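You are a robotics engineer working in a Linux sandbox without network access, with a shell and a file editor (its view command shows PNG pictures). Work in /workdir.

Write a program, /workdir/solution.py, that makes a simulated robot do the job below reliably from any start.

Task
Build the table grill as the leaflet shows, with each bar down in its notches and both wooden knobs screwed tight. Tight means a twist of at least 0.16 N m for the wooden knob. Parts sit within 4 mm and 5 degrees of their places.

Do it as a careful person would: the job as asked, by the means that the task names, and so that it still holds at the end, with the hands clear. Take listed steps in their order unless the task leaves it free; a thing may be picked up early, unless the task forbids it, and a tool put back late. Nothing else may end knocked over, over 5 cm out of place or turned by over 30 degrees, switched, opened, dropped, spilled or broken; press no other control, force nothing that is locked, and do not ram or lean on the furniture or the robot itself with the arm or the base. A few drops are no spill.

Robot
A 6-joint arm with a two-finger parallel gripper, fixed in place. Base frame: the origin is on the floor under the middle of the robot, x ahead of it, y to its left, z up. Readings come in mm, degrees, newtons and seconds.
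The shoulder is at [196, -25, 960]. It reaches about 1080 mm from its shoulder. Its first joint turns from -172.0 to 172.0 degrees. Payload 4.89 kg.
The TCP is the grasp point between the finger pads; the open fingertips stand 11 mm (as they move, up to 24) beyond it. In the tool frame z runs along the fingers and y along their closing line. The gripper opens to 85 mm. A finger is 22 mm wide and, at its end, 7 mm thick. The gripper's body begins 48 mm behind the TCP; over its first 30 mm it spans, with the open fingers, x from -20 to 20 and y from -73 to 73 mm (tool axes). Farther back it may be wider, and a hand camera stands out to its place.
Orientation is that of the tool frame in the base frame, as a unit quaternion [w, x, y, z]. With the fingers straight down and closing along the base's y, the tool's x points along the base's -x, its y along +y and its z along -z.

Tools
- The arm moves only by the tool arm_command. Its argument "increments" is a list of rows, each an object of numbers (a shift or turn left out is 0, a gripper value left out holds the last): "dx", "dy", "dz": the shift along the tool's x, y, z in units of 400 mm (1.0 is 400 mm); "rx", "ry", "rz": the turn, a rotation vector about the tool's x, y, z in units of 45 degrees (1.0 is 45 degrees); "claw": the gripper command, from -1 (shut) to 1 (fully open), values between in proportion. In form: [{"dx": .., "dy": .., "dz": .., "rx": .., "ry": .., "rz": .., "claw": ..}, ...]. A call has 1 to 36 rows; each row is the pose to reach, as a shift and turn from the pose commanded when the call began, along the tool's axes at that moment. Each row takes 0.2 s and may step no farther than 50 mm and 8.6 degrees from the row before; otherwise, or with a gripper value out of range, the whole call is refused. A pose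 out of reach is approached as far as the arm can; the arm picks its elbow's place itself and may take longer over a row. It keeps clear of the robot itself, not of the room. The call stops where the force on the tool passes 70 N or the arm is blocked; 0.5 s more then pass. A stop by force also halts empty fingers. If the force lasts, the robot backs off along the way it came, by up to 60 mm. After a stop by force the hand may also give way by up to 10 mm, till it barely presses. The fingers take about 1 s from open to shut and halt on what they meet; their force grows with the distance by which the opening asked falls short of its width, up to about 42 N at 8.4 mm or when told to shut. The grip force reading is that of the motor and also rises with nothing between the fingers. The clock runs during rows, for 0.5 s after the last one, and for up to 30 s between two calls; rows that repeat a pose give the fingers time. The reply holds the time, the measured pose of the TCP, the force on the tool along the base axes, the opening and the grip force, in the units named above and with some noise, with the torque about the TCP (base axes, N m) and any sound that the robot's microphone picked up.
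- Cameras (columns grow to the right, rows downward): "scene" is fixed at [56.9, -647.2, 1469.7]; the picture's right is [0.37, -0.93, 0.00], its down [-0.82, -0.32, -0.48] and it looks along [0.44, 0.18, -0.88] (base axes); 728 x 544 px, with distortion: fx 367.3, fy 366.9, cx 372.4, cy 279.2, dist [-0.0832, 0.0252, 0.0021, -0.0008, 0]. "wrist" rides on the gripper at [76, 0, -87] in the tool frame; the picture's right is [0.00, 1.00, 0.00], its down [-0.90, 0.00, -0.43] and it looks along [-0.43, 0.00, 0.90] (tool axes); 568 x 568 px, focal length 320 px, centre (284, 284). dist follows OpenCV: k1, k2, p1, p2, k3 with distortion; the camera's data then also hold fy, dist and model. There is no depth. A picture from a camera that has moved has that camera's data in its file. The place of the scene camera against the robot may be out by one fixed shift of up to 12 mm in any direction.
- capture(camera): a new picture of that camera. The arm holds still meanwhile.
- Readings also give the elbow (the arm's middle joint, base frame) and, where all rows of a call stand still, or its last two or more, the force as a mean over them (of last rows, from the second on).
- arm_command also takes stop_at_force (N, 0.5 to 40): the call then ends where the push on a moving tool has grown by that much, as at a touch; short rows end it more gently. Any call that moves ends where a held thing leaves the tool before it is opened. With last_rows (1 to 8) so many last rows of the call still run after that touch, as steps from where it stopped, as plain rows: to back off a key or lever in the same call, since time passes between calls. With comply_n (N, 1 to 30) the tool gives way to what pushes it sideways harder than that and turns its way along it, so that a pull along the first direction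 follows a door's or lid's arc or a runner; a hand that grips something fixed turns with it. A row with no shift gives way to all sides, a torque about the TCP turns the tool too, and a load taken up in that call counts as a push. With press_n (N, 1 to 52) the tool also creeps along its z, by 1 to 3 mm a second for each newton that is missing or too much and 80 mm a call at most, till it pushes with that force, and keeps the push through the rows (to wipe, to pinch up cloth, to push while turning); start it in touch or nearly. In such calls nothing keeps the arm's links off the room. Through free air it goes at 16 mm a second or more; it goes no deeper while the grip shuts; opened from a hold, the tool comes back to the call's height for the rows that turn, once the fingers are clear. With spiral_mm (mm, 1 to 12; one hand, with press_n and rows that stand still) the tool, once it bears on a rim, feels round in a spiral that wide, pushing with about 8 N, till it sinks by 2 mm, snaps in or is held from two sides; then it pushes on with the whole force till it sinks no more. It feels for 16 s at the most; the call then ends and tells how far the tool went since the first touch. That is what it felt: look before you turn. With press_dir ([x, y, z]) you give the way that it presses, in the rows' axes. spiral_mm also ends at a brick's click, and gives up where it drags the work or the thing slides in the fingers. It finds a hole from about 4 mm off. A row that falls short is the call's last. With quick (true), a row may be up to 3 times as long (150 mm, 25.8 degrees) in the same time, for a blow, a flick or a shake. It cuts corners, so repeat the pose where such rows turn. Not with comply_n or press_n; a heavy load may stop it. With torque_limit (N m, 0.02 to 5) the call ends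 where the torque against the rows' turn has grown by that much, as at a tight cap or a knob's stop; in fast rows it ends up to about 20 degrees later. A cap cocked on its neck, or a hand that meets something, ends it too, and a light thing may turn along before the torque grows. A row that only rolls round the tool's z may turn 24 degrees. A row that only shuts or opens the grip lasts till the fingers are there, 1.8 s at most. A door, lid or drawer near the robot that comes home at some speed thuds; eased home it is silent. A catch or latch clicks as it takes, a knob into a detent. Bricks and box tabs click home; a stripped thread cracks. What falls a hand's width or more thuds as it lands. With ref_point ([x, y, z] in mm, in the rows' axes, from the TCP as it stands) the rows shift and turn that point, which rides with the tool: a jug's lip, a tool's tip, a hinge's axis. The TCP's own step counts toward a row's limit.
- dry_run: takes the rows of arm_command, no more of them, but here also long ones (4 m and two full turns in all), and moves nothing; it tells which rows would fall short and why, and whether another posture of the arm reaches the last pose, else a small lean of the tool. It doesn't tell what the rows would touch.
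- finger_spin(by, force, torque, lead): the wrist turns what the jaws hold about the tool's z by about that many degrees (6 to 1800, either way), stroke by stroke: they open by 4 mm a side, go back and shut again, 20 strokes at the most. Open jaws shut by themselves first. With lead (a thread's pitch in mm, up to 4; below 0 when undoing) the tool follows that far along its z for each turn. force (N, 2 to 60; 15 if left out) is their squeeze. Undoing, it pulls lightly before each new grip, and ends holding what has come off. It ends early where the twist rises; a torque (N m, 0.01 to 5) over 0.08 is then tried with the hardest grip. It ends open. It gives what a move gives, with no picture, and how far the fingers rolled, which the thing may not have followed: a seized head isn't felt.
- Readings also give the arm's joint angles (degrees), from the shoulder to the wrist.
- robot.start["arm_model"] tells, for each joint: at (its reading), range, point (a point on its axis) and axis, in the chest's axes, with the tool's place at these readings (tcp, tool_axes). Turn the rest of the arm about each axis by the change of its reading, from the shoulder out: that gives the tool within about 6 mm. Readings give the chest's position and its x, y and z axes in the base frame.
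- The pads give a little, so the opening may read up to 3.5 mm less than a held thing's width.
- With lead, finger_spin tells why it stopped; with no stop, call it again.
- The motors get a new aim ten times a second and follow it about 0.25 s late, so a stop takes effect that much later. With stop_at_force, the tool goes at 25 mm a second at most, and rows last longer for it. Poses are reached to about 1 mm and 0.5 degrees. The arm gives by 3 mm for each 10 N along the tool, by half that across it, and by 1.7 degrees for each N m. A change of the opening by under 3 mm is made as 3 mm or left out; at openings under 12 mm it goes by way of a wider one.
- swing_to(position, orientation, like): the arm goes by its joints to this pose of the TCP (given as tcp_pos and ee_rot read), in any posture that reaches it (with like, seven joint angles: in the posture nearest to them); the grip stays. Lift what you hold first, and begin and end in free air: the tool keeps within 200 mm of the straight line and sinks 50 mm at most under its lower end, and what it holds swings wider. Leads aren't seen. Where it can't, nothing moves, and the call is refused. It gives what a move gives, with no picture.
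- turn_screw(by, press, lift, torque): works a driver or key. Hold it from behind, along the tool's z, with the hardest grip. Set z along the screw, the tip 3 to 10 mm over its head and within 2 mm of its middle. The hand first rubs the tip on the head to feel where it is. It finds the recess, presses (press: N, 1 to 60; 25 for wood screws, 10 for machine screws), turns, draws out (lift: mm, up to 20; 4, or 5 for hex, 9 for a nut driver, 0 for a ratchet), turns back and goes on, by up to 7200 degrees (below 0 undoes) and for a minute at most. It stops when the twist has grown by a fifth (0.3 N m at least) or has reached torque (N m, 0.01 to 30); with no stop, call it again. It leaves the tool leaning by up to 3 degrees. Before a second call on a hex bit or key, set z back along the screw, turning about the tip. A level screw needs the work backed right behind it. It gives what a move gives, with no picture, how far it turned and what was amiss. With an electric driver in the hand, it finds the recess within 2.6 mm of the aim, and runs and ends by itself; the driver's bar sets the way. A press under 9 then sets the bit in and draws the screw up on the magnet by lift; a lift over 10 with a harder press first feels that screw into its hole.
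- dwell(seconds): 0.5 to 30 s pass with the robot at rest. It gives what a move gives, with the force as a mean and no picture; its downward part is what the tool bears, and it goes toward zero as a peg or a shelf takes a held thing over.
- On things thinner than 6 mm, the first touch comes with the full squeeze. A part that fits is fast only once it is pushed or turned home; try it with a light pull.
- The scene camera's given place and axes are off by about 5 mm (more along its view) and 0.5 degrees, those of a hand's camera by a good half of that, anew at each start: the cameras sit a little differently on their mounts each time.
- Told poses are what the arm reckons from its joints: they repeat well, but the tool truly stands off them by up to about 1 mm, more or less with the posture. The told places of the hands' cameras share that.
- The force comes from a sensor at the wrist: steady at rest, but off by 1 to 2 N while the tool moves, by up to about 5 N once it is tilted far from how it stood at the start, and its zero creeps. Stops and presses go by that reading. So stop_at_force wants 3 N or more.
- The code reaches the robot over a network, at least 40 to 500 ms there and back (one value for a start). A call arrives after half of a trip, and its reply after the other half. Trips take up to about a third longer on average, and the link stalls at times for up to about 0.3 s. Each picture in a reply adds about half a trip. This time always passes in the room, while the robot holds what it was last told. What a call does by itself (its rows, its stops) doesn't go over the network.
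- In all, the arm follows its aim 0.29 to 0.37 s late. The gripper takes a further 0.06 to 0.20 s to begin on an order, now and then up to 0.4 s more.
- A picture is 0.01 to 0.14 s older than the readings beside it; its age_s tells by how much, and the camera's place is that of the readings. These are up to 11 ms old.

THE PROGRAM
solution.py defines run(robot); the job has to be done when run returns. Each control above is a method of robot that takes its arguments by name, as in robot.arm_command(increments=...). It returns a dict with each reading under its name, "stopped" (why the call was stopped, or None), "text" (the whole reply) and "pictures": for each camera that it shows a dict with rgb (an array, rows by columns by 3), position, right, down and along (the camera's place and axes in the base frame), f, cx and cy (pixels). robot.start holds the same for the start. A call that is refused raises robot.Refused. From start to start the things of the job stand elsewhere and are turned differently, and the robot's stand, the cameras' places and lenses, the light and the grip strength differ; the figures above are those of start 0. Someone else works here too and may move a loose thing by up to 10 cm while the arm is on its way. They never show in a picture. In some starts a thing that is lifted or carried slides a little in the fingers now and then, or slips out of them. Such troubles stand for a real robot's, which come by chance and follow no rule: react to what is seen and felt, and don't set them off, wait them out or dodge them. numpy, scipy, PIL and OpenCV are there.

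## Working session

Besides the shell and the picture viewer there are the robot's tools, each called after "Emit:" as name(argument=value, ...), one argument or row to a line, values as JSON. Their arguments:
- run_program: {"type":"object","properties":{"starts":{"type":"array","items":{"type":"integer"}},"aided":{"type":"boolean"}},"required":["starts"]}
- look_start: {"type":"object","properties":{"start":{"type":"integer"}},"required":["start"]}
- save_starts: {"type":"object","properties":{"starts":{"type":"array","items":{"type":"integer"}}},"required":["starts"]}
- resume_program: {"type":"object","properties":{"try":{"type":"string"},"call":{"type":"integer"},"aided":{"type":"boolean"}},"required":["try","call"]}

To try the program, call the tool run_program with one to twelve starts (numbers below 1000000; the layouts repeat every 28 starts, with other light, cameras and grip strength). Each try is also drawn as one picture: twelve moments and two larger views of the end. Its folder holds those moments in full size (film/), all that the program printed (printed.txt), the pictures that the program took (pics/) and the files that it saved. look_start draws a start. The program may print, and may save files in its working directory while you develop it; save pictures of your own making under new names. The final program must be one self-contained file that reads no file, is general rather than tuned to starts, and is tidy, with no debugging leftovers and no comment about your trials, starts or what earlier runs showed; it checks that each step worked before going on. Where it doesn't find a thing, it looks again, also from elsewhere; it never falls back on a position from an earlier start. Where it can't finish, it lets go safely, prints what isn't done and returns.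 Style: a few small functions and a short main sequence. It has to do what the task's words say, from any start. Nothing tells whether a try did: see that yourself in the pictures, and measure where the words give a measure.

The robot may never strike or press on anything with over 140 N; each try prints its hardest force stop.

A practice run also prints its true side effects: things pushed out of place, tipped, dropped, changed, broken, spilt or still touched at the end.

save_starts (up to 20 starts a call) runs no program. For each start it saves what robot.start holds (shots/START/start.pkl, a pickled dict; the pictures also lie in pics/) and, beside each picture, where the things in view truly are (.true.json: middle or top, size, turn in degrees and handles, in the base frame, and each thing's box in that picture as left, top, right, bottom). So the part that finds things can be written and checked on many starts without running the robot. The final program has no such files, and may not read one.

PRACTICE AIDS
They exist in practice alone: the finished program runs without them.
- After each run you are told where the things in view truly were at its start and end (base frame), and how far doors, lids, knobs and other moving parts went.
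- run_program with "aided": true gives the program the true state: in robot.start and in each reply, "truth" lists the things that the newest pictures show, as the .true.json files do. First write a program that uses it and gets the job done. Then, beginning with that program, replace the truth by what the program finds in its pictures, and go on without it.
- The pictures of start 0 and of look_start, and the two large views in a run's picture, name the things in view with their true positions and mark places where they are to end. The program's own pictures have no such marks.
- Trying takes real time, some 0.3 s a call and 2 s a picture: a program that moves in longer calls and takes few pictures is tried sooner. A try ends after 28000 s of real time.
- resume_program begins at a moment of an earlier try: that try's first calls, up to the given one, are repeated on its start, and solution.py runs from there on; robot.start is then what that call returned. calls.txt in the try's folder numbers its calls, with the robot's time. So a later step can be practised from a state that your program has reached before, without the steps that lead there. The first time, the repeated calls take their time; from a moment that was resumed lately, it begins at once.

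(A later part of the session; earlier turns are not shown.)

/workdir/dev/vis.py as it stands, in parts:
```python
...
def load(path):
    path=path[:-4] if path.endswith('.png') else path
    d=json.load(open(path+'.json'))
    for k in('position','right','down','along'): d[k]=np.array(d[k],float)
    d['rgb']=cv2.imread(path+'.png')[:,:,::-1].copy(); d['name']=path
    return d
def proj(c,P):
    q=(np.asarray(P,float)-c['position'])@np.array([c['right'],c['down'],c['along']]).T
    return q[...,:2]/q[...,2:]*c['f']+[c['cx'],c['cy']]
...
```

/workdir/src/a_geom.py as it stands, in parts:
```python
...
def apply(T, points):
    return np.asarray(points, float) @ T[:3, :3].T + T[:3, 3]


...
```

Emit:
run_program(
  starts=[4,6,10,12,18,21,22,26],
  aided=true,
)

```text
start 4: the program ran to its end; ended at 27 s after 22 calls; force stops 0; side effects: none; picture: runs/014_start4/film.png
truly, at the start (base frame, mm): grill firebox middle [771.0, 219.0, 793.0], turned 76.0 degrees; ash pan middle [607.0, 540.0, 759.0], turned -89.0 degrees; coal grate middle [823.0, 543.0, 760.0], turned -165.0 degrees; notched comb middle [546.0, 277.0, 781.0], turned -105.0 degrees; notched comb middle [583.0, 267.0, 781.0], turned -105.0 degrees; grill bar middle [792.0, -33.0, 791.0], turned -85.0 degrees; grill bar middle [795.0, -70.0, 791.0], turned -85.0 degrees; grill bar middle [798.0, -108.0, 791.0], turned -85.0 degrees; grill bar middle [801.0, -146.0, 791.0], turned -85.0 degrees; grill bar middle [805.0, -184.0, 791.0], turned -85.0 degrees; grill bar middle [808.0, -222.0, 791.0], turned -85.0 degrees; drip cup middle [594.0, -140.0, 765.0], turned 176.0 degrees; fat gutter middle [524.0, -59.0, 759.0], turned 84.0 degrees; wooden knob middle [604.0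, -38.0, 766.0], turned -138.0 degrees; wooden knob middle [599.0, -213.0, 766.0], turned 131.0 degrees; bar rack middle [800.0, -127.0, 775.0], turned -85.0 degrees
truly, at the end (base frame, mm): grill firebox middle [771.0, 219.0, 793.0], turned 76.0 degrees; ash pan middle [607.0, 540.0, 759.0], turned -89.0 degrees; coal grate middle [823.0, 543.0, 760.0], turned -165.0 degrees; notched comb middle [546.0, 277.0, 781.0], turned -105.0 degrees; notched comb middle [583.0, 267.0, 781.0], turned -105.0 degrees; grill bar middle [792.0, -33.0, 791.0], turned -85.0 degrees; grill bar middle [795.0, -70.0, 791.0], turned -85.0 degrees; grill bar middle [798.0, -108.0, 791.0], turned -85.0 degrees; grill bar middle [801.0, -146.0, 791.0], turned -85.0 degrees; grill bar middle [805.0, -184.0, 791.0], turned -85.0 degrees; grill bar middle [808.0, -222.0, 791.0], turned -85.0 degrees; drip cup middle [594.0, -140.0, 765.0], turned 176.0 degrees; fat gutter middle [524.0, -59.0, 759.0], turned 84.0 degrees; wooden knob middle [604.0, -38.0, 766.0], turned -138.0 degrees; wooden knob middle [599.0, -213.0, 766.0], turned 131.0 degrees; comb stand middle [565.0, 272.0, 758.0], turned -105.0 degrees

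start 6: the program ran to its end; ended at 32 s after 22 calls; force stops 0; side effects: none; picture: runs/014_start6/film.png
truly, at the start (base frame, mm): grill firebox middle [832.0, 201.0, 793.0], turned -79.0 degrees; ash pan middle [642.0, 584.0, 759.0], turned -65.0 degrees; coal grate middle [886.0, 563.0, 760.0], turned 16.0 degrees; notched comb middle [603.0, 231.0, 781.0], turned -100.0 degrees; notched comb middle [641.0, 224.0, 781.0], turned -100.0 degrees; grill bar middle [810.0, -35.0, 791.0], turned -90.0 degrees; grill bar middle [810.0, -73.0, 791.0], turned -90.0 degrees; grill bar middle [810.0, -111.0, 791.0], turned -90.0 degrees; grill bar middle [810.0, -149.0, 791.0], turned -90.0 degrees; grill bar middle [810.0, -187.0, 791.0], turned -90.0 degrees; grill bar middle [810.0, -225.0, 791.0], turned -90.0 degrees; drip cup middle [649.0, 7.0, 765.0], turned 149.0 degrees; fat gutter middle [590.0, -120.0, 759.0], turned -86.0 degrees; wooden knob middle [662.0, -130.0, 772.0], turned -108.0 degrees; wooden knob middle [713.0, -345.0, 766.0], turned 19.0 degrees; comb stand middle [622.0, 227.0, 758.0], turned -100.0 degrees
truly, at the end (base frame, mm): grill firebox middle [832.0, 201.0, 793.0], turned -79.0 degrees; ash pan middle [642.0, 584.0, 759.0], turned -65.0 degrees; coal grate middle [886.0, 563.0, 760.0], turned 16.0 degrees; notched comb middle [603.0, 231.0, 781.0], turned -100.0 degrees; notched comb middle [641.0, 224.0, 781.0], turned -100.0 degrees; grill bar middle [810.0, -35.0, 791.0], turned -90.0 degrees; grill bar middle [810.0, -73.0, 791.0], turned -90.0 degrees; grill bar middle [810.0, -111.0, 791.0], turned -90.0 degrees; grill bar middle [810.0, -149.0, 791.0], turned -90.0 degrees; grill bar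 middle [810.0, -187.0, 791.0], turned -90.0 degrees; grill bar middle [810.0, -225.0, 791.0], turned -90.0 degrees; drip cup middle [649.0, 7.0, 765.0], turned 149.0 degrees; fat gutter middle [590.0, -120.0, 759.0], turned -86.0 degrees; wooden knob middle [662.0, -130.0, 772.0], turned -108.0 degrees; wooden knob middle [713.0, -345.0, 766.0], turned 19.0 degrees; comb stand middle [622.0, 227.0, 758.0], turned -100.0 degrees

start 10: the program ran to its end; ended at 27 s after 22 calls; force stops 0; side effects: none; picture: runs/014_start10/film.png
truly, at the start (base frame, mm): grill firebox middle [731.0, 100.0, 793.0], turned -90.0 degrees; ash pan middle [618.0, 436.0, 759.0], turned 122.0 degrees; coal grate middle [834.0, 425.0, 760.0], turned -76.0 degrees; notched comb middle [530.0, 166.0, 781.0], turned -83.0 degrees; notched comb middle [568.0, 170.0, 781.0], turned -83.0 degrees; grill bar middle [758.0, -126.0, 791.0], turned -92.0 degrees; grill bar middle [757.0, -164.0, 791.0], turned -92.0 degrees; grill bar middle [756.0, -202.0, 791.0], turned -92.0 degrees; grill bar middle [755.0, -240.0, 791.0], turned -92.0 degrees; grill bar middle [753.0, -278.0, 791.0], turned -92.0 degrees; grill bar middle [752.0, -316.0, 791.0], turned -92.0 degrees; drip cup middle [560.0, -19.0, 765.0], turned -170.0 degrees; fat gutter middle [553.0, -234.0, 759.0], turned 87.0 degrees; wooden knob middle [907.0, -313.0, 766.0], turned 136.0 degrees; wooden knob middle [619.0, -129.0, 766.0], turned 63.0 degrees; comb stand middle [549.0, 168.0, 758.0], turned -83.0 degrees
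truly, at the end (base frame, mm): grill firebox middle [731.0, 100.0, 793.0], turned -90.0 degrees; ash pan middle [618.0, 436.0, 759.0], turned 122.0 degrees; coal grate middle [834.0, 425.0, 760.0], turned -76.0 degrees; notched comb middle [530.0, 166.0, 781.0], turned -83.0 degrees; notched comb middle [568.0, 170.0, 781.0], turned -83.0 degrees; grill bar middle [758.0, -126.0, 791.0], turned -92.0 degrees; grill bar middle [757.0, -164.0, 791.0], turned -92.0 degrees; grill bar middle [756.0, -202.0, 791.0], turned -92.0 degrees; grill bar middle [755.0, -240.0, 791.0], turned -92.0 degrees; grill bar middle [753.0, -278.0, 791.0], turned -92.0 degrees; grill bar middle [752.0, -316.0, 791.0], turned -92.0 degrees; drip cup middle [560.0, -19.0, 765.0], turned -170.0 degrees; fat gutter middle [553.0, -234.0, 759.0], turned 87.0 degrees; wooden knob middle [907.0, -313.0, 766.0], turned 136.0 degrees; wooden knob middle [619.0, -129.0, 766.0], turned 63.0 degrees; comb stand middle [549.0, 168.0, 758.0], turned -83.0 degrees

start 12: the program ran to its end; ended at 29 s after 22 calls; force stops 0; side effects: none; picture: runs/014_start12/film.png
truly, at the start (base frame, mm): grill firebox middle [715.0, 209.0, 793.0], turned -87.0 degrees; ash pan middle [603.0, 598.0, 759.0], turned 102.0 degrees; coal grate middle [864.0, 537.0, 760.0], turned 157.0 degrees; notched comb middle [522.0, 154.0, 781.0], turned -87.0 degrees; notched comb middle [560.0, 155.0, 781.0], turned -87.0 degrees; grill bar middle [840.0, -72.0, 791.0], turned -94.0 degrees; grill bar middle [837.0, -110.0, 791.0], turned -94.0 degrees; grill bar middle [834.0, -148.0, 791.0], turned -94.0 degrees; grill bar middle [831.0, -186.0, 791.0], turned -94.0 degrees; grill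 bar middle [829.0, -224.0, 791.0], turned -94.0 degrees; grill bar middle [826.0, -262.0, 791.0], turned -94.0 degrees; drip cup middle [863.0, 119.0, 765.0], turned 139.0 degrees; fat gutter middle [527.0, -126.0, 759.0], turned -83.0 degrees; wooden knob middle [683.0, -105.0, 766.0], turned -37.0 degrees; wooden knob middle [654.0, -226.0, 766.0], turned -126.0 degrees; comb stand middle [541.0, 154.0, 758.0], turned -87.0 degrees
truly, at the end (base frame, mm): grill firebox middle [715.0, 209.0, 793.0], turned -87.0 degrees; ash pan middle [603.0, 598.0, 759.0], turned 102.0 degrees; coal grate middle [864.0, 537.0, 760.0], turned 157.0 degrees; notched comb middle [522.0, 154.0, 781.0], turned -87.0 degrees; notched comb middle [560.0, 155.0, 781.0], turned -87.0 degrees; grill bar middle [840.0, -72.0, 791.0], turned -94.0 degrees; drip cup middle [863.0, 119.0, 765.0], turned 139.0 degrees; fat gutter middle [527.0, -126.0, 759.0], turned -83.0 degrees; wooden knob middle [683.0, -105.0, 766.0], turned -37.0 degrees; comb stand middle [541.0, 154.0, 758.0], turned -87.0 degrees; leaflet middle [1026.0, 178.0, 883.0], turned -90.0 degrees

start 18: the program ran to its end; ended at 35 s after 22 calls; force stops 0; side effects: none; picture: runs/014_start18/film.png
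truly, at the start (base frame, mm): grill firebox middle [946.0, 160.0, 793.0], turned -101.0 degrees; ash pan middle [726.0, 498.0, 759.0], turned -85.0 degrees; coal grate middle [955.0, 520.0, 760.0], turned 123.0 degrees; notched comb middle [697.0, 145.0, 781.0], turned -106.0 degrees; notched comb middle [733.0, 135.0, 781.0], turned -106.0 degrees; grill bar middle [918.0, -74.0, 791.0], turned -90.0 degrees; grill bar middle [918.0, -112.0, 791.0], turned -90.0 degrees; grill bar middle [918.0, -150.0, 791.0], turned -90.0 degrees; grill bar middle [918.0, -188.0, 791.0], turned -90.0 degrees; grill bar middle [918.0, -226.0, 791.0], turned -90.0 degrees; grill bar middle [918.0, -264.0, 791.0], turned -90.0 degrees; drip cup middle [766.0, -53.0, 765.0], turned -84.0 degrees; fat gutter middle [677.0, -126.0, 759.0], turned -87.0 degrees; wooden knob middle [771.0, -125.0, 766.0], turned -54.0 degrees; wooden knob middle [765.0, -234.0, 766.0], turned 87.0 degrees; comb stand middle [715.0, 140.0, 758.0], turned -106.0 degrees
truly, at the end (base frame, mm): grill firebox middle [946.0, 160.0, 793.0], turned -101.0 degrees; ash pan middle [726.0, 498.0, 759.0], turned -85.0 degrees; coal grate middle [955.0, 520.0, 760.0], turned 123.0 degrees; notched comb middle [697.0, 145.0, 781.0], turned -106.0 degrees; notched comb middle [733.0, 135.0, 781.0], turned -106.0 degrees; grill bar middle [918.0, -74.0, 791.0], turned -90.0 degrees; grill bar middle [918.0, -112.0, 791.0], turned -90.0 degrees; grill bar middle [918.0, -150.0, 791.0], turned -90.0 degrees; grill bar middle [918.0, -188.0, 791.0], turned -90.0 degrees; grill bar middle [918.0, -226.0, 791.0], turned -90.0 degrees; grill bar middle [918.0, -264.0, 791.0], turned -90.0 degrees; drip cup middle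 [766.0, -53.0, 765.0], turned -84.0 degrees; fat gutter middle [677.0, -126.0, 759.0], turned -87.0 degrees; wooden knob middle [771.0, -125.0, 766.0], turned -54.0 degrees; wooden knob middle [765.0, -234.0, 766.0], turned 87.0 degrees; comb stand middle [715.0, 140.0, 758.0], turned -106.0 degrees

start 21: the program ran to its end; ended at 35 s after 22 calls; force stops 0; side effects: none; picture: runs/014_start21/film.png
truly, at the start (base frame, mm): grill firebox middle [728.0, 243.0, 793.0], turned -91.0 degrees; ash pan middle [620.0, 626.0, 759.0], turned 72.0 degrees; coal grate middle [883.0, 572.0, 760.0], turned -58.0 degrees; notched comb middle [543.0, 308.0, 781.0], turned -95.0 degrees; notched comb middle [581.0, 304.0, 781.0], turned -95.0 degrees; grill bar middle [833.0, -65.0, 791.0], turned -111.0 degrees; grill bar middle [819.0, -101.0, 791.0], turned -111.0 degrees; grill bar middle [806.0, -136.0, 791.0], turned -111.0 degrees; grill bar middle [792.0, -172.0, 791.0], turned -111.0 degrees; grill bar middle [778.0, -207.0, 791.0], turned -111.0 degrees; grill bar middle [765.0, -243.0, 791.0], turned -111.0 degrees; drip cup middle [860.0, 33.0, 765.0], turned -88.0 degrees; fat gutter middle [535.0, -127.0, 759.0], turned -92.0 degrees; wooden knob middle [597.0, -111.0, 766.0], turned -23.0 degrees; wooden knob middle [629.0, -202.0, 766.0], turned -51.0 degrees; comb stand middle [562.0, 306.0, 758.0], turned -95.0 degrees
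truly, at the end (base frame, mm): grill firebox middle [728.0, 243.0, 793.0], turned -91.0 degrees; ash pan middle [620.0, 626.0, 759.0], turned 72.0 degrees; coal grate middle [883.0, 572.0, 760.0], turned -58.0 degrees; notched comb middle [543.0, 308.0, 781.0], turned -95.0 degrees; notched comb middle [581.0, 304.0, 781.0], turned -95.0 degrees; grill bar middle [833.0, -65.0, 791.0], turned -111.0 degrees; grill bar middle [819.0, -101.0, 791.0], turned -111.0 degrees; grill bar middle [806.0, -136.0, 791.0], turned -111.0 degrees; grill bar middle [792.0, -172.0, 791.0], turned -111.0 degrees; grill bar middle [778.0, -207.0, 791.0], turned -111.0 degrees; grill bar middle [765.0, -243.0, 791.0], turned -111.0 degrees; drip cup middle [860.0, 33.0, 765.0], turned -88.0 degrees; fat gutter middle [535.0, -127.0, 759.0], turned -92.0 degrees; wooden knob middle [597.0, -111.0, 766.0], turned -23.0 degrees; wooden knob middle [629.0, -202.0, 766.0], turned -51.0 degrees; comb stand middle [562.0, 306.0, 758.0], turned -95.0 degrees

start 22: the program ran to its end; ended at 32 s after 22 calls; force stops 0; side effects: none; picture: runs/014_start22/film.png
truly, at the start (base frame, mm): grill firebox middle [854.0, 249.0, 793.0], turned -99.0 degrees; ash pan middle [649.0, 634.0, 759.0], turned 98.0 degrees; coal grate middle [910.0, 633.0, 760.0], turned 165.0 degrees; notched comb middle [604.0, 239.0, 781.0], turned -102.0 degrees; notched comb middle [641.0, 231.0, 781.0], turned -102.0 degrees; grill bar middle [806.0, 9.0, 791.0], turned -85.0 degrees; grill bar middle [809.0, -29.0, 791.0], turned -85.0 degrees; grill bar middle [813.0, -67.0, 791.0], turned -85.0 degrees; grill bar middle [816.0, -105.0, 791.0], turned -85.0 degrees; grill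 bar middle [819.0, -143.0, 791.0], turned -85.0 degrees; grill bar middle [822.0, -181.0, 791.0], turned -85.0 degrees; drip cup middle [659.0, 29.0, 765.0], turned -18.0 degrees; fat gutter middle [592.0, -94.0, 759.0], turned -92.0 degrees; wooden knob middle [645.0, -49.0, 772.0], turned -88.0 degrees; wooden knob middle [874.0, -307.0, 766.0], turned 8.0 degrees; bar rack middle [814.0, -86.0, 775.0], turned -85.0 degrees
truly, at the end (base frame, mm): grill firebox middle [854.0, 249.0, 793.0], turned -99.0 degrees; ash pan middle [649.0, 634.0, 759.0], turned 98.0 degrees; coal grate middle [910.0, 633.0, 760.0], turned 165.0 degrees; notched comb middle [604.0, 239.0, 781.0], turned -102.0 degrees; notched comb middle [641.0, 231.0, 781.0], turned -102.0 degrees; grill bar middle [806.0, 9.0, 791.0], turned -85.0 degrees; grill bar middle [809.0, -29.0, 791.0], turned -85.0 degrees; grill bar middle [813.0, -67.0, 791.0], turned -85.0 degrees; grill bar middle [816.0, -105.0, 791.0], turned -85.0 degrees; grill bar middle [819.0, -143.0, 791.0], turned -85.0 degrees; grill bar middle [822.0, -181.0, 791.0], turned -85.0 degrees; drip cup middle [659.0, 29.0, 765.0], turned -18.0 degrees; fat gutter middle [592.0, -94.0, 759.0], turned -92.0 degrees; wooden knob middle [645.0, -49.0, 772.0], turned -88.0 degrees; wooden knob middle [874.0, -307.0, 766.0], turned 8.0 degrees; comb stand middle [622.0, 235.0, 758.0], turned -102.0 degrees

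start 26: the program ran to its end; ended at 30 s after 22 calls; force stops 0; side effects: none; picture: runs/014_start26/film.png
truly, at the start (base frame, mm): grill firebox middle [912.0, 174.0, 793.0], turned 91.0 degrees; ash pan middle [676.0, 412.0, 759.0], turned 76.0 degrees; coal grate middle [913.0, 549.0, 760.0], turned 145.0 degrees; notched comb middle [653.0, 115.0, 781.0], turned -74.0 degrees; notched comb middle [689.0, 125.0, 781.0], turned -74.0 degrees; grill bar middle [839.0, -100.0, 791.0], turned -79.0 degrees; grill bar middle [846.0, -138.0, 791.0], turned -79.0 degrees; grill bar middle [854.0, -175.0, 791.0], turned -79.0 degrees; grill bar middle [861.0, -212.0, 791.0], turned -79.0 degrees; grill bar middle [868.0, -250.0, 791.0], turned -79.0 degrees; grill bar middle [875.0, -287.0, 791.0], turned -79.0 degrees; drip cup middle [696.0, -140.0, 765.0], turned 106.0 degrees; fat gutter middle [615.0, -208.0, 759.0], turned -90.0 degrees; wooden knob middle [769.0, 18.0, 766.0], turned -81.0 degrees; wooden knob middle [690.0, -261.0, 766.0], turned 21.0 degrees; bar rack middle [857.0, -194.0, 775.0], turned -79.0 degrees
truly, at the end (base frame, mm): grill firebox middle [912.0, 174.0, 793.0], turned 91.0 degrees; ash pan middle [676.0, 412.0, 759.0], turned 76.0 degrees; coal grate middle [913.0, 549.0, 760.0], turned 145.0 degrees; notched comb middle [653.0, 115.0, 781.0], turned -74.0 degrees; notched comb middle [689.0, 125.0, 781.0], turned -74.0 degrees; grill bar middle [839.0, -100.0, 791.0], turned -79.0 degrees; grill bar middle [846.0, -138.0, 791.0], turned -79.0 degrees; grill bar middle [854.0, -175.0, 791.0], turned -79.0 degrees; grill bar middle [861.0, -212.0, 791.0], turned -79.0 degrees; grill bar middle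 [868.0, -250.0, 791.0], turned -79.0 degrees; grill bar middle [875.0, -287.0, 791.0], turned -79.0 degrees; drip cup middle [696.0, -140.0, 765.0], turned 106.0 degrees; fat gutter middle [615.0, -208.0, 759.0], turned -90.0 degrees; wooden knob middle [769.0, 18.0, 766.0], turned -81.0 degrees; wooden knob middle [690.0, -261.0, 766.0], turned 21.0 degrees; comb stand middle [671.0, 120.0, 758.0], turned -74.0 degrees
```

```bash
cd /workdir; cat > src/b_models.py <<'EOF'

# ---------------------------------------------------------------- models

def block(xs, ys, zs):
    return np.array(list(product(xs, ys, zs)), float)


def plate(outline, ys):
    return np.array([(x, y, z) for x, z in outline for y in ys], float)


def rod(x, y, profile, sides=24):
    angles = np.arange(sides) * 2 * np.pi / sides
    return np.array([(x + r * np.cos(a), y + r * np.sin(a), z) for r, z in profile for a in angles])


def pot(y, inner, outer, foot, top):
    return [rod(0, y, [(outer, foot), (outer, top)]), rod(0, y, [(inner, top - 1), (inner, top + 0.3)])]


def mirrored(axis, *solids):
    return [*solids, *(solid * np.where(np.arange(3) == axis, -1, 1) for solid in solids)]


def across(solid):
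    return solid[:, [1, 0, 2]]


def tray(length, width, wall, foot, top, flare=0):
    def side(out, half):
        return np.array([(out - d - t, s * (half - d), z) for d, z in ((flare, foot), (0, top))
                         for t in (0, wall) for s in (-1, 1)])
    floor = block((flare - length, length - flare), (flare - width, width - flare), (foot, foot + wall))
    return [floor, *mirrored(0, side(length, width)), *mirrored(1, across(side(width, length)))]


class Shape:
    """A union of convex solids, with points along its edges, their directions and their two face normals."""

    def __init__(self, solids, spacing=3):
        self.solids = solids
        hulls = [ConvexHull(solid) for solid in solids]
        self.planes = [np.unique(hull.equations.round(5), axis=0) for hull in hulls]
        rows = []
        for hull in hulls:
            for i, j in ((i, j) for i, beside in enumerate(hull.neighbors) for j in beside if j > i):
                normals = hull.equations[[i, j], :3]
                if normals[0] @ normals[1] < 0.9999:
                    a, b = hull.points[np.intersect1d(hull.simplices[i], hull.simplices[j])]
                    n = int(max(norm(b - a) / spacing, norm(b - a) > 1.4))
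                    rows += [[a + (b - a) * (k + 0.5) / n, (b - a) / norm(b - a), *normals] for k in range(n)]
        rows = np.array(rows)
        for one, other in ((2, 3), (3, 2)):
            inward = rows[:, one] * (rows[:, one] * rows[:, other]).sum(1)[:, None] - rows[:, other]
            rows = rows[~self.holds(rows[:, 0] + 0.2 * (rows[:, one] + inward / norm(inward, axis=1)[:, None]))]
        self.points, self.along, self.normals = rows[:, 0], rows[:, 1], rows[:, 2:]

    def holds(self, points, margin=0):
        return np.any([(points @ p[:, :3].T + p[:, 3] < margin).all(1) for p in self.planes], 0)

    def hides(self, points, eye, margin=-0.15):
        hidden = np.zeros(len(points), bool)
        for p in self.planes:
            a, b = points @ p[:, :3].T + p[:, 3] - margin, p[:, :3] @ eye + p[:, 3] - margin
            cut = a / (a - b + 1e-9)
            hidden |= np.where(a > 0, np.where(b < 0, cut, 9), 0).max(1) < np.where((b > 0) & (a <= 0), cut, 1).min(1)
        return hidden

    def outline(self, eye):
        """The indices of the points on contours and creases that show from eye."""
        facing = np.einsum("ij,ikj->ik", eye - self.points, self.normals) > 0
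        sharp = (self.normals[:, 0] * self.normals[:, 1]).sum(1) < 0.75
        shown = np.flatnonzero((facing[:, 0] != facing[:, 1]) | (facing[:, 0] & sharp))
        return shown[~self.hides(self.points[shown], eye)]


def firebox_solids():
    def wall(outline):
        return across(plate(outline, (115, 118)))
    end = [wall([(-70, 29), (-53, 29), (-53, 82), (-54.5, 86), (-70, 86)]),
           wall([(70, 29), (53, 29), (53, 82), (54.5, 86), (70, 86)]),
           wall([(-47, 29), (47, 29), (47, 82), (45.5, 86), (-45.5, 86), (-47, 82)]),
           block((115, 118), (-54, -46), (29, 69)), block((115, 118), (46, 54), (29, 74.4)),
           block((102, 117), (-67, 67), (45, 53)),
           block((117, 172), (-14, 14), (63, 66)), rod(157.8, 0, [(4, 65), (4, 82)], 16),
           block((100, 117), (-111, -69), (65, 68)), block((114.4, 117), (-111, -82), (65, 78)),
           block((100, 117), (-112.3, -109.4), (65, 78)), block((100, 117), (-84, -81.5), (65, 78))]
    return [block((-118, 118), (-70, 70), (29, 32)), *mirrored(1, block((-118, 118), (67, 70), (29, 86))),
            *mirrored(0, *end), *pot(-95.5, 20.5, 23.1, 20, 36)]


def grate_solids():
    bars = [block((-113, 113), (y - 2.75, y + 2.75), (0, 3.8)) for y in np.arange(-4, 5) * 15.53]
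    rails = [block(xs, (-64.9, 64.9), (0, 3.8)) for xs in ((-113, -106), (-4, 4), (106, 113))]
    return [*bars, *rails, block((-7.2, 7.2), (-19.5, 19.5), (1, 21.5))]


def comb_solids():
    keel = plate([(-111, 0), (111, 0), (114, 9), (114, 12), (-114, 12), (-114, 9)], (-2, 2))
    end = plate([(95, 11), (126, 11), (126, 37), (114, 51), (111.5, 51), (95, 36)], (-2, 2))
    tooth = plate([(-19, 11), (19, 11), (19, 36), (2.5, 51), (-2.5, 51), (-19, 36)], (-2, 2))
    return [keel, *mirrored(0, end), *(tooth + (x, 0, 0) for x in range(-76, 77, 38))]


def bar_solids():
    return mirrored(0, plate([(0, 6), (12.2, 16.6), (10.2, 17.4), (0, 8.8)], (-95, 95)),
                    block((10.2, 12.2), (-95, 95), (16.6, 23)))


def fingertip(width):
    return np.interp(width, [0, 20, 40, 60, 85], [23.8, 24.1, 22.4, 18.7, 10.7])


@lru_cache(None)
def hand(width):
    """The hand at this opening: fingers, palm, wrist and, last, the camera."""
    tip, gap, knuckle = fingertip(width), width / 2, 66 + width / 12
    pad = plate([(gap, tip), (gap + 7, tip), (gap + 8, tip - 38), (gap, tip - 38)], (-11, 11))
    back = plate([(gap + 7, tip - 12), (gap + 16, tip - 36), (gap + 7, tip - 38)], (-9, 9))
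    link = plate([(gap, tip - 38), (gap + 30, tip - 42), (knuckle, -66), (knuckle, -95), (6, -85), (6, -70)], (-18, 18))
    palm = plate([(-8, -48), (8, -48), (20, -55), (20, -80), (-20, -80), (-20, -55)], (-30, 30))
    return Shape([*mirrored(1, across(pad), across(back), across(link)), palm, rod(0, 0, [(38, -66), (44, -200)], 12),
                  block((-62, -30), (-15, 15), (-90, -125)), block((62, 105), (-18, 18), (-78, -125))], 6)


SHAPES = {
    "firebox": Shape(firebox_solids()),
    "knob": Shape([rod(0, 0, [(11, 0), (11, 18)], 20), rod(0, 0, [(11.5, 17.5), (16.2, 22), (16.2, 39.5), (12, 45)], 20)], 2),
    "ash pan": Shape([*tray(100, 64.5, 1.5, 0, 12, 2), block((-6, 6), (-23, 23), (1, 19))]),
    "coal grate": Shape(grate_solids(), 4),
    "drip cup": Shape(pot(0, 15.3, 18, 0, 31)),
    "gutter": Shape(tray(113.5, 11, 2, 0, 19)),
    "comb": Shape(comb_solids()),
    "bar": Shape(bar_solids()),
    "leaflet": Shape([plate([(0, 0), (134, 265), (137, 265), (3, 0)], (-210, 210))], 6),
}
EOF
cat > dev/data.py <<'EOF'
import json,glob,numpy as np,cv2,sys
sys.path.insert(0,'/workdir/dev')
import vis
np.set_printoptions(precision=2,suppress=True,linewidth=200)
from scipy.spatial.transform import Rotation as Rot
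def fr(xyz=(0,0,0),yaw=0,pitch=0,roll=0):
    T=np.eye(4); T[:3,:3]=Rot.from_euler('ZYX',[yaw,pitch,roll],degrees=True).as_matrix(); T[:3,3]=xyz; return T
NAMES={'grill firebox':'firebox','wooden knob':'knob','ash pan':'ash pan','coal grate':'coal grate','drip cup':'drip cup','fat gutter':'gutter','notched comb':'comb','grill bar':'bar','leaflet':'leaflet'}
def pose_from_truth(t):
    n=NAMES[t['name']]; c=t['centre']; T=fr((c[0],c[1],t['foot_top_z'][0]),t['yaw'])
    if n=='firebox': T=T@fr((0,24.5,0))
    if n=='leaflet': T=T@fr((0,-96.5,0),90)
    if n=='knob' and t['tilt']>45: T=fr(c,t['yaw'])@fr(pitch=-90)@fr((0,0,-22.5))
    return n,T
def truth(run): return [pose_from_truth(t) for t in json.load(open(run+'/truth.json')) if t['name'] in NAMES]
def pics(run): return [vis.load(f) for f in sorted(glob.glob(run+'/pics/*wrist.png'))]
RUNS=sorted(glob.glob('/workdir/runs/01[34]_start*'))
EOF
cat > dev/col.py <<'EOF'
exec(open('src/a_geom.py').read()+open('src/b_models.py').read())
import sys; sys.path.insert(0,'dev')
from data import *
for k,s in SHAPES.items(): print(k,len(s.points))
probe={'firebox':block(range(-90,90,20),(-40,0,40),(32,)),'knob':block((0,),(0,),(25,30,35)),'ash pan':block((-80,-50,50,80),(-40,0,40),(2,)),'coal grate':block((-80,-50,50,80),(-31,0,31),(3,)),'drip cup':block((-5,5),(-5,5),(28,)),'gutter':block((-80,-50,50,80),(0,),(15,)),'comb':block((-76,-38,0,38,76),(0,),(30,40)),'bar':block((0,),(-70,0,70),(20,)),'leaflet':block((3,),range(-200,200,50),(4,))}
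for run in RUNS:
    P=pics(run)[1:9]; out={}
    def chroma(p,X):
        u=vis.proj(p,X); ok=(u>5).all(1)&(u[:,0]<562)&(u[:,1]<330)
        c=np.log(cv2.GaussianBlur(p['rgb'].astype(np.float32),(0,0),1)[u[ok,1].astype(int),u[ok,0].astype(int)]+4)
        return np.c_[c[:,0]-c[:,1],c[:,1]-c[:,2],c.mean(1)]
    G=block(range(400,1100,10),range(-700,700,10),(750,)); r=np.hypot(G[:,0]-60,G[:,1]); G=G[(r>600)&(r<950)]
    tab=np.median(np.vstack([chroma(p,G) for p in P]),0); t1=np.median(chroma(P[0],G),0)
    for n,T in truth(run): out.setdefault(n,[]).extend([chroma(p,apply(T,probe[n])) for p in P])
    print(run[-7:],tab,t1-tab,' '.join(f"{n[:4]}{np.median(np.vstack(out[n]),0)-tab}" for n in SHAPES if n in out))
EOF
python3 dev/col.py
```

```text
firebox 2260
knob 600
ash pan 966
coal grate 2208
drip cup 312
gutter 716
comb 440
bar 434
leaflet 480
_start0 [0.24 0.29 4.67] [ 0.03 -0.03 -0.03] fire[ 0.64 -0.14 -0.6 ] knob[ 0.17  0.23 -0.07] ash [-0.2  -0.22  0.24] coal[-0.08 -0.12 -0.62] drip[-0.16 -0.18 -0.64] gutt[-0.21 -0.23 -0.34] comb[-0.06 -0.13 -1.29] bar[-0.15 -0.19 -0.37] leaf[-0.15 -0.18  0.25]
_start1 [0.18 0.27 4.8 ] [ 0.    0.01 -0.07] fire[ 0.64 -0.17 -0.52] knob[ 0.16  0.23 -0.14] ash [-0.19 -0.26  0.52] coal[-0.03 -0.06 -0.28] drip[-0.15 -0.21 -0.23] gutt[-0.19 -0.24  0.01] comb[ 0.03 -0.02 -1.25] bar[-0.13 -0.19 -0.18]
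start16 [0.2  0.3  4.69] [-0.    0.02  0.01] fire[ 0.72 -0.13 -0.64] knob[ 0.17  0.17 -0.08] ash [-0.2  -0.27  0.52] coal[-0.08 -0.16 -0.63] drip[-0.16 -0.2  -0.68] gutt[-0.16 -0.19 -0.62] comb[-0.07 -0.18 -1.  ] bar[-0.14 -0.22 -0.28]
_start5 [0.19 0.26 4.77] [ 0.01  0.02 -0.07] fire[ 0.57 -0.2  -0.43] knob[ 0.15  0.13 -0.02] ash [-0.19 -0.26  0.51] coal[-0.11 -0.19 -0.56] drip[-0.13 -0.17 -0.64] gutt[-0.19 -0.25 -0.3 ] comb[-0.04 -0.14 -1.04] bar[-0.13 -0.19 -0.33] leaf[-0.15 -0.22  0.4 ]
start10 [0.16 0.21 5.02] [ 0.01  0.01 -0.27] fire[ 0.29 -0.22 -0.04] knob[ 0.18  0.27 -0.14] ash [-0.16 -0.21  0.52] coal[-0.07 -0.14 -0.43] drip[-0.14 -0.16 -0.42] gutt[-0.18 -0.21 -0.08] comb[ 0.05  0.05 -1.23] bar[-0.14 -0.22 -0.13] leaf[-0.13 -0.18  0.34]
start12 [0.14 0.28 4.61] [ 0.01  0.01 -0.15] fire[ 0.38 -0.25 -0.23] knob[ 0.21  0.27 -0.21] ash [-0.2  -0.28  0.55] coal[-0.06 -0.11 -0.35] drip[-0.16 -0.2  -0.42] gutt[-0.18 -0.25  0.03] comb[ 0.05  0.06 -1.54] bar[-0.15 -0.22 -0.24] leaf[-0.16 -0.23  0.43]
start18 [0.19 0.28 5.06] [0.   0.02 0.02] fire[ 0.72 -0.12 -0.62] knob[ 0.15  0.19 -0.09] ash [-0.19 -0.26  0.49] coal[-0.03 -0.06 -0.3 ] drip[-0.14 -0.18 -0.45] gutt[-0.18 -0.24 -0.02] comb[ 0.02 -0.02 -1.32] bar[-0.13 -0.2  -0.25] leaf[-0.14 -0.21  0.25]
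start21 [0.14 0.25 4.72] [ 0.01  0.02 -0.09] fire[ 0.41 -0.24 -0.18] knob[ 0.18  0.16 -0.1 ] ash [-0.19 -0.27  0.63] coal[-0.1  -0.17 -0.58] drip[-0.16 -0.2  -0.3 ] gutt[nan nan nan] comb[ 0.07  0.07 -1.61] bar[-0.15 -0.26 -0.3 ] leaf[-0.15 -0.22  0.3 ]
start22 [0.15 0.21 4.77] [ 0.    0.02 -0.05] fire[ 0.64 -0.18 -0.55] knob[0.15 0.13 0.02] ash [-0.2  -0.27  0.48] coal[-0.06 -0.12 -0.49] drip[-0.16 -0.21 -0.49] gutt[-0.2  -0.27 -0.05] comb[-0.01 -0.08 -1.43] bar[-0.16 -0.25 -0.14] leaf[-0.15 -0.23  0.25]
start26 [0.18 0.3  4.86] [ 0.    0.03 -0.06] fire[ 0.61 -0.16 -0.52] knob[ 0.22  0.31 -0.31] ash [-0.18 -0.27  0.55] coal[-0.   -0.   -0.27] drip[-0.16 -0.22 -0.13] gutt[-0.18 -0.24  0.26] comb[ 0.06  0.02 -1.47] bar[-0.14 -0.22 -0.16]
_start4 [0.17 0.25 4.69] [ 0.01  0.02 -0.04] fire[ 0.32 -0.25 -0.21] knob[ 0.19  0.24 -0.08] ash [-0.2  -0.26  0.58] coal[-0.05 -0.09 -0.32] drip[-0.16 -0.2  -0.57] gutt[nan nan nan] comb[ 0.07  0.04 -1.62] bar[-0.16 -0.25 -0.18] leaf[-0.15 -0.22  0.33]
_start6 [0.18 0.28 4.79] [ 0.01  0.02 -0.05] fire[ 0.62 -0.18 -0.53] knob[ 0.18  0.22 -0.02] ash [-0.19 -0.27  0.63] coal[-0.03 -0.08 -0.32] drip[-0.15 -0.21 -0.05] gutt[-0.19 -0.25  0.31] comb[ 0.06  0.06 -1.57] bar[-0.15 -0.26 -0.22] leaf[-0.14 -0.22  0.22]
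numpy/_core/fromnumeric.py:3860: RuntimeWarning: Mean of empty slice.
  return _methods._mean(a, axis=axis, dtype=dtype,
numpy/_core/_methods.py:136: RuntimeWarning: invalid value encountered in divide
  ret = um.true_divide(
```

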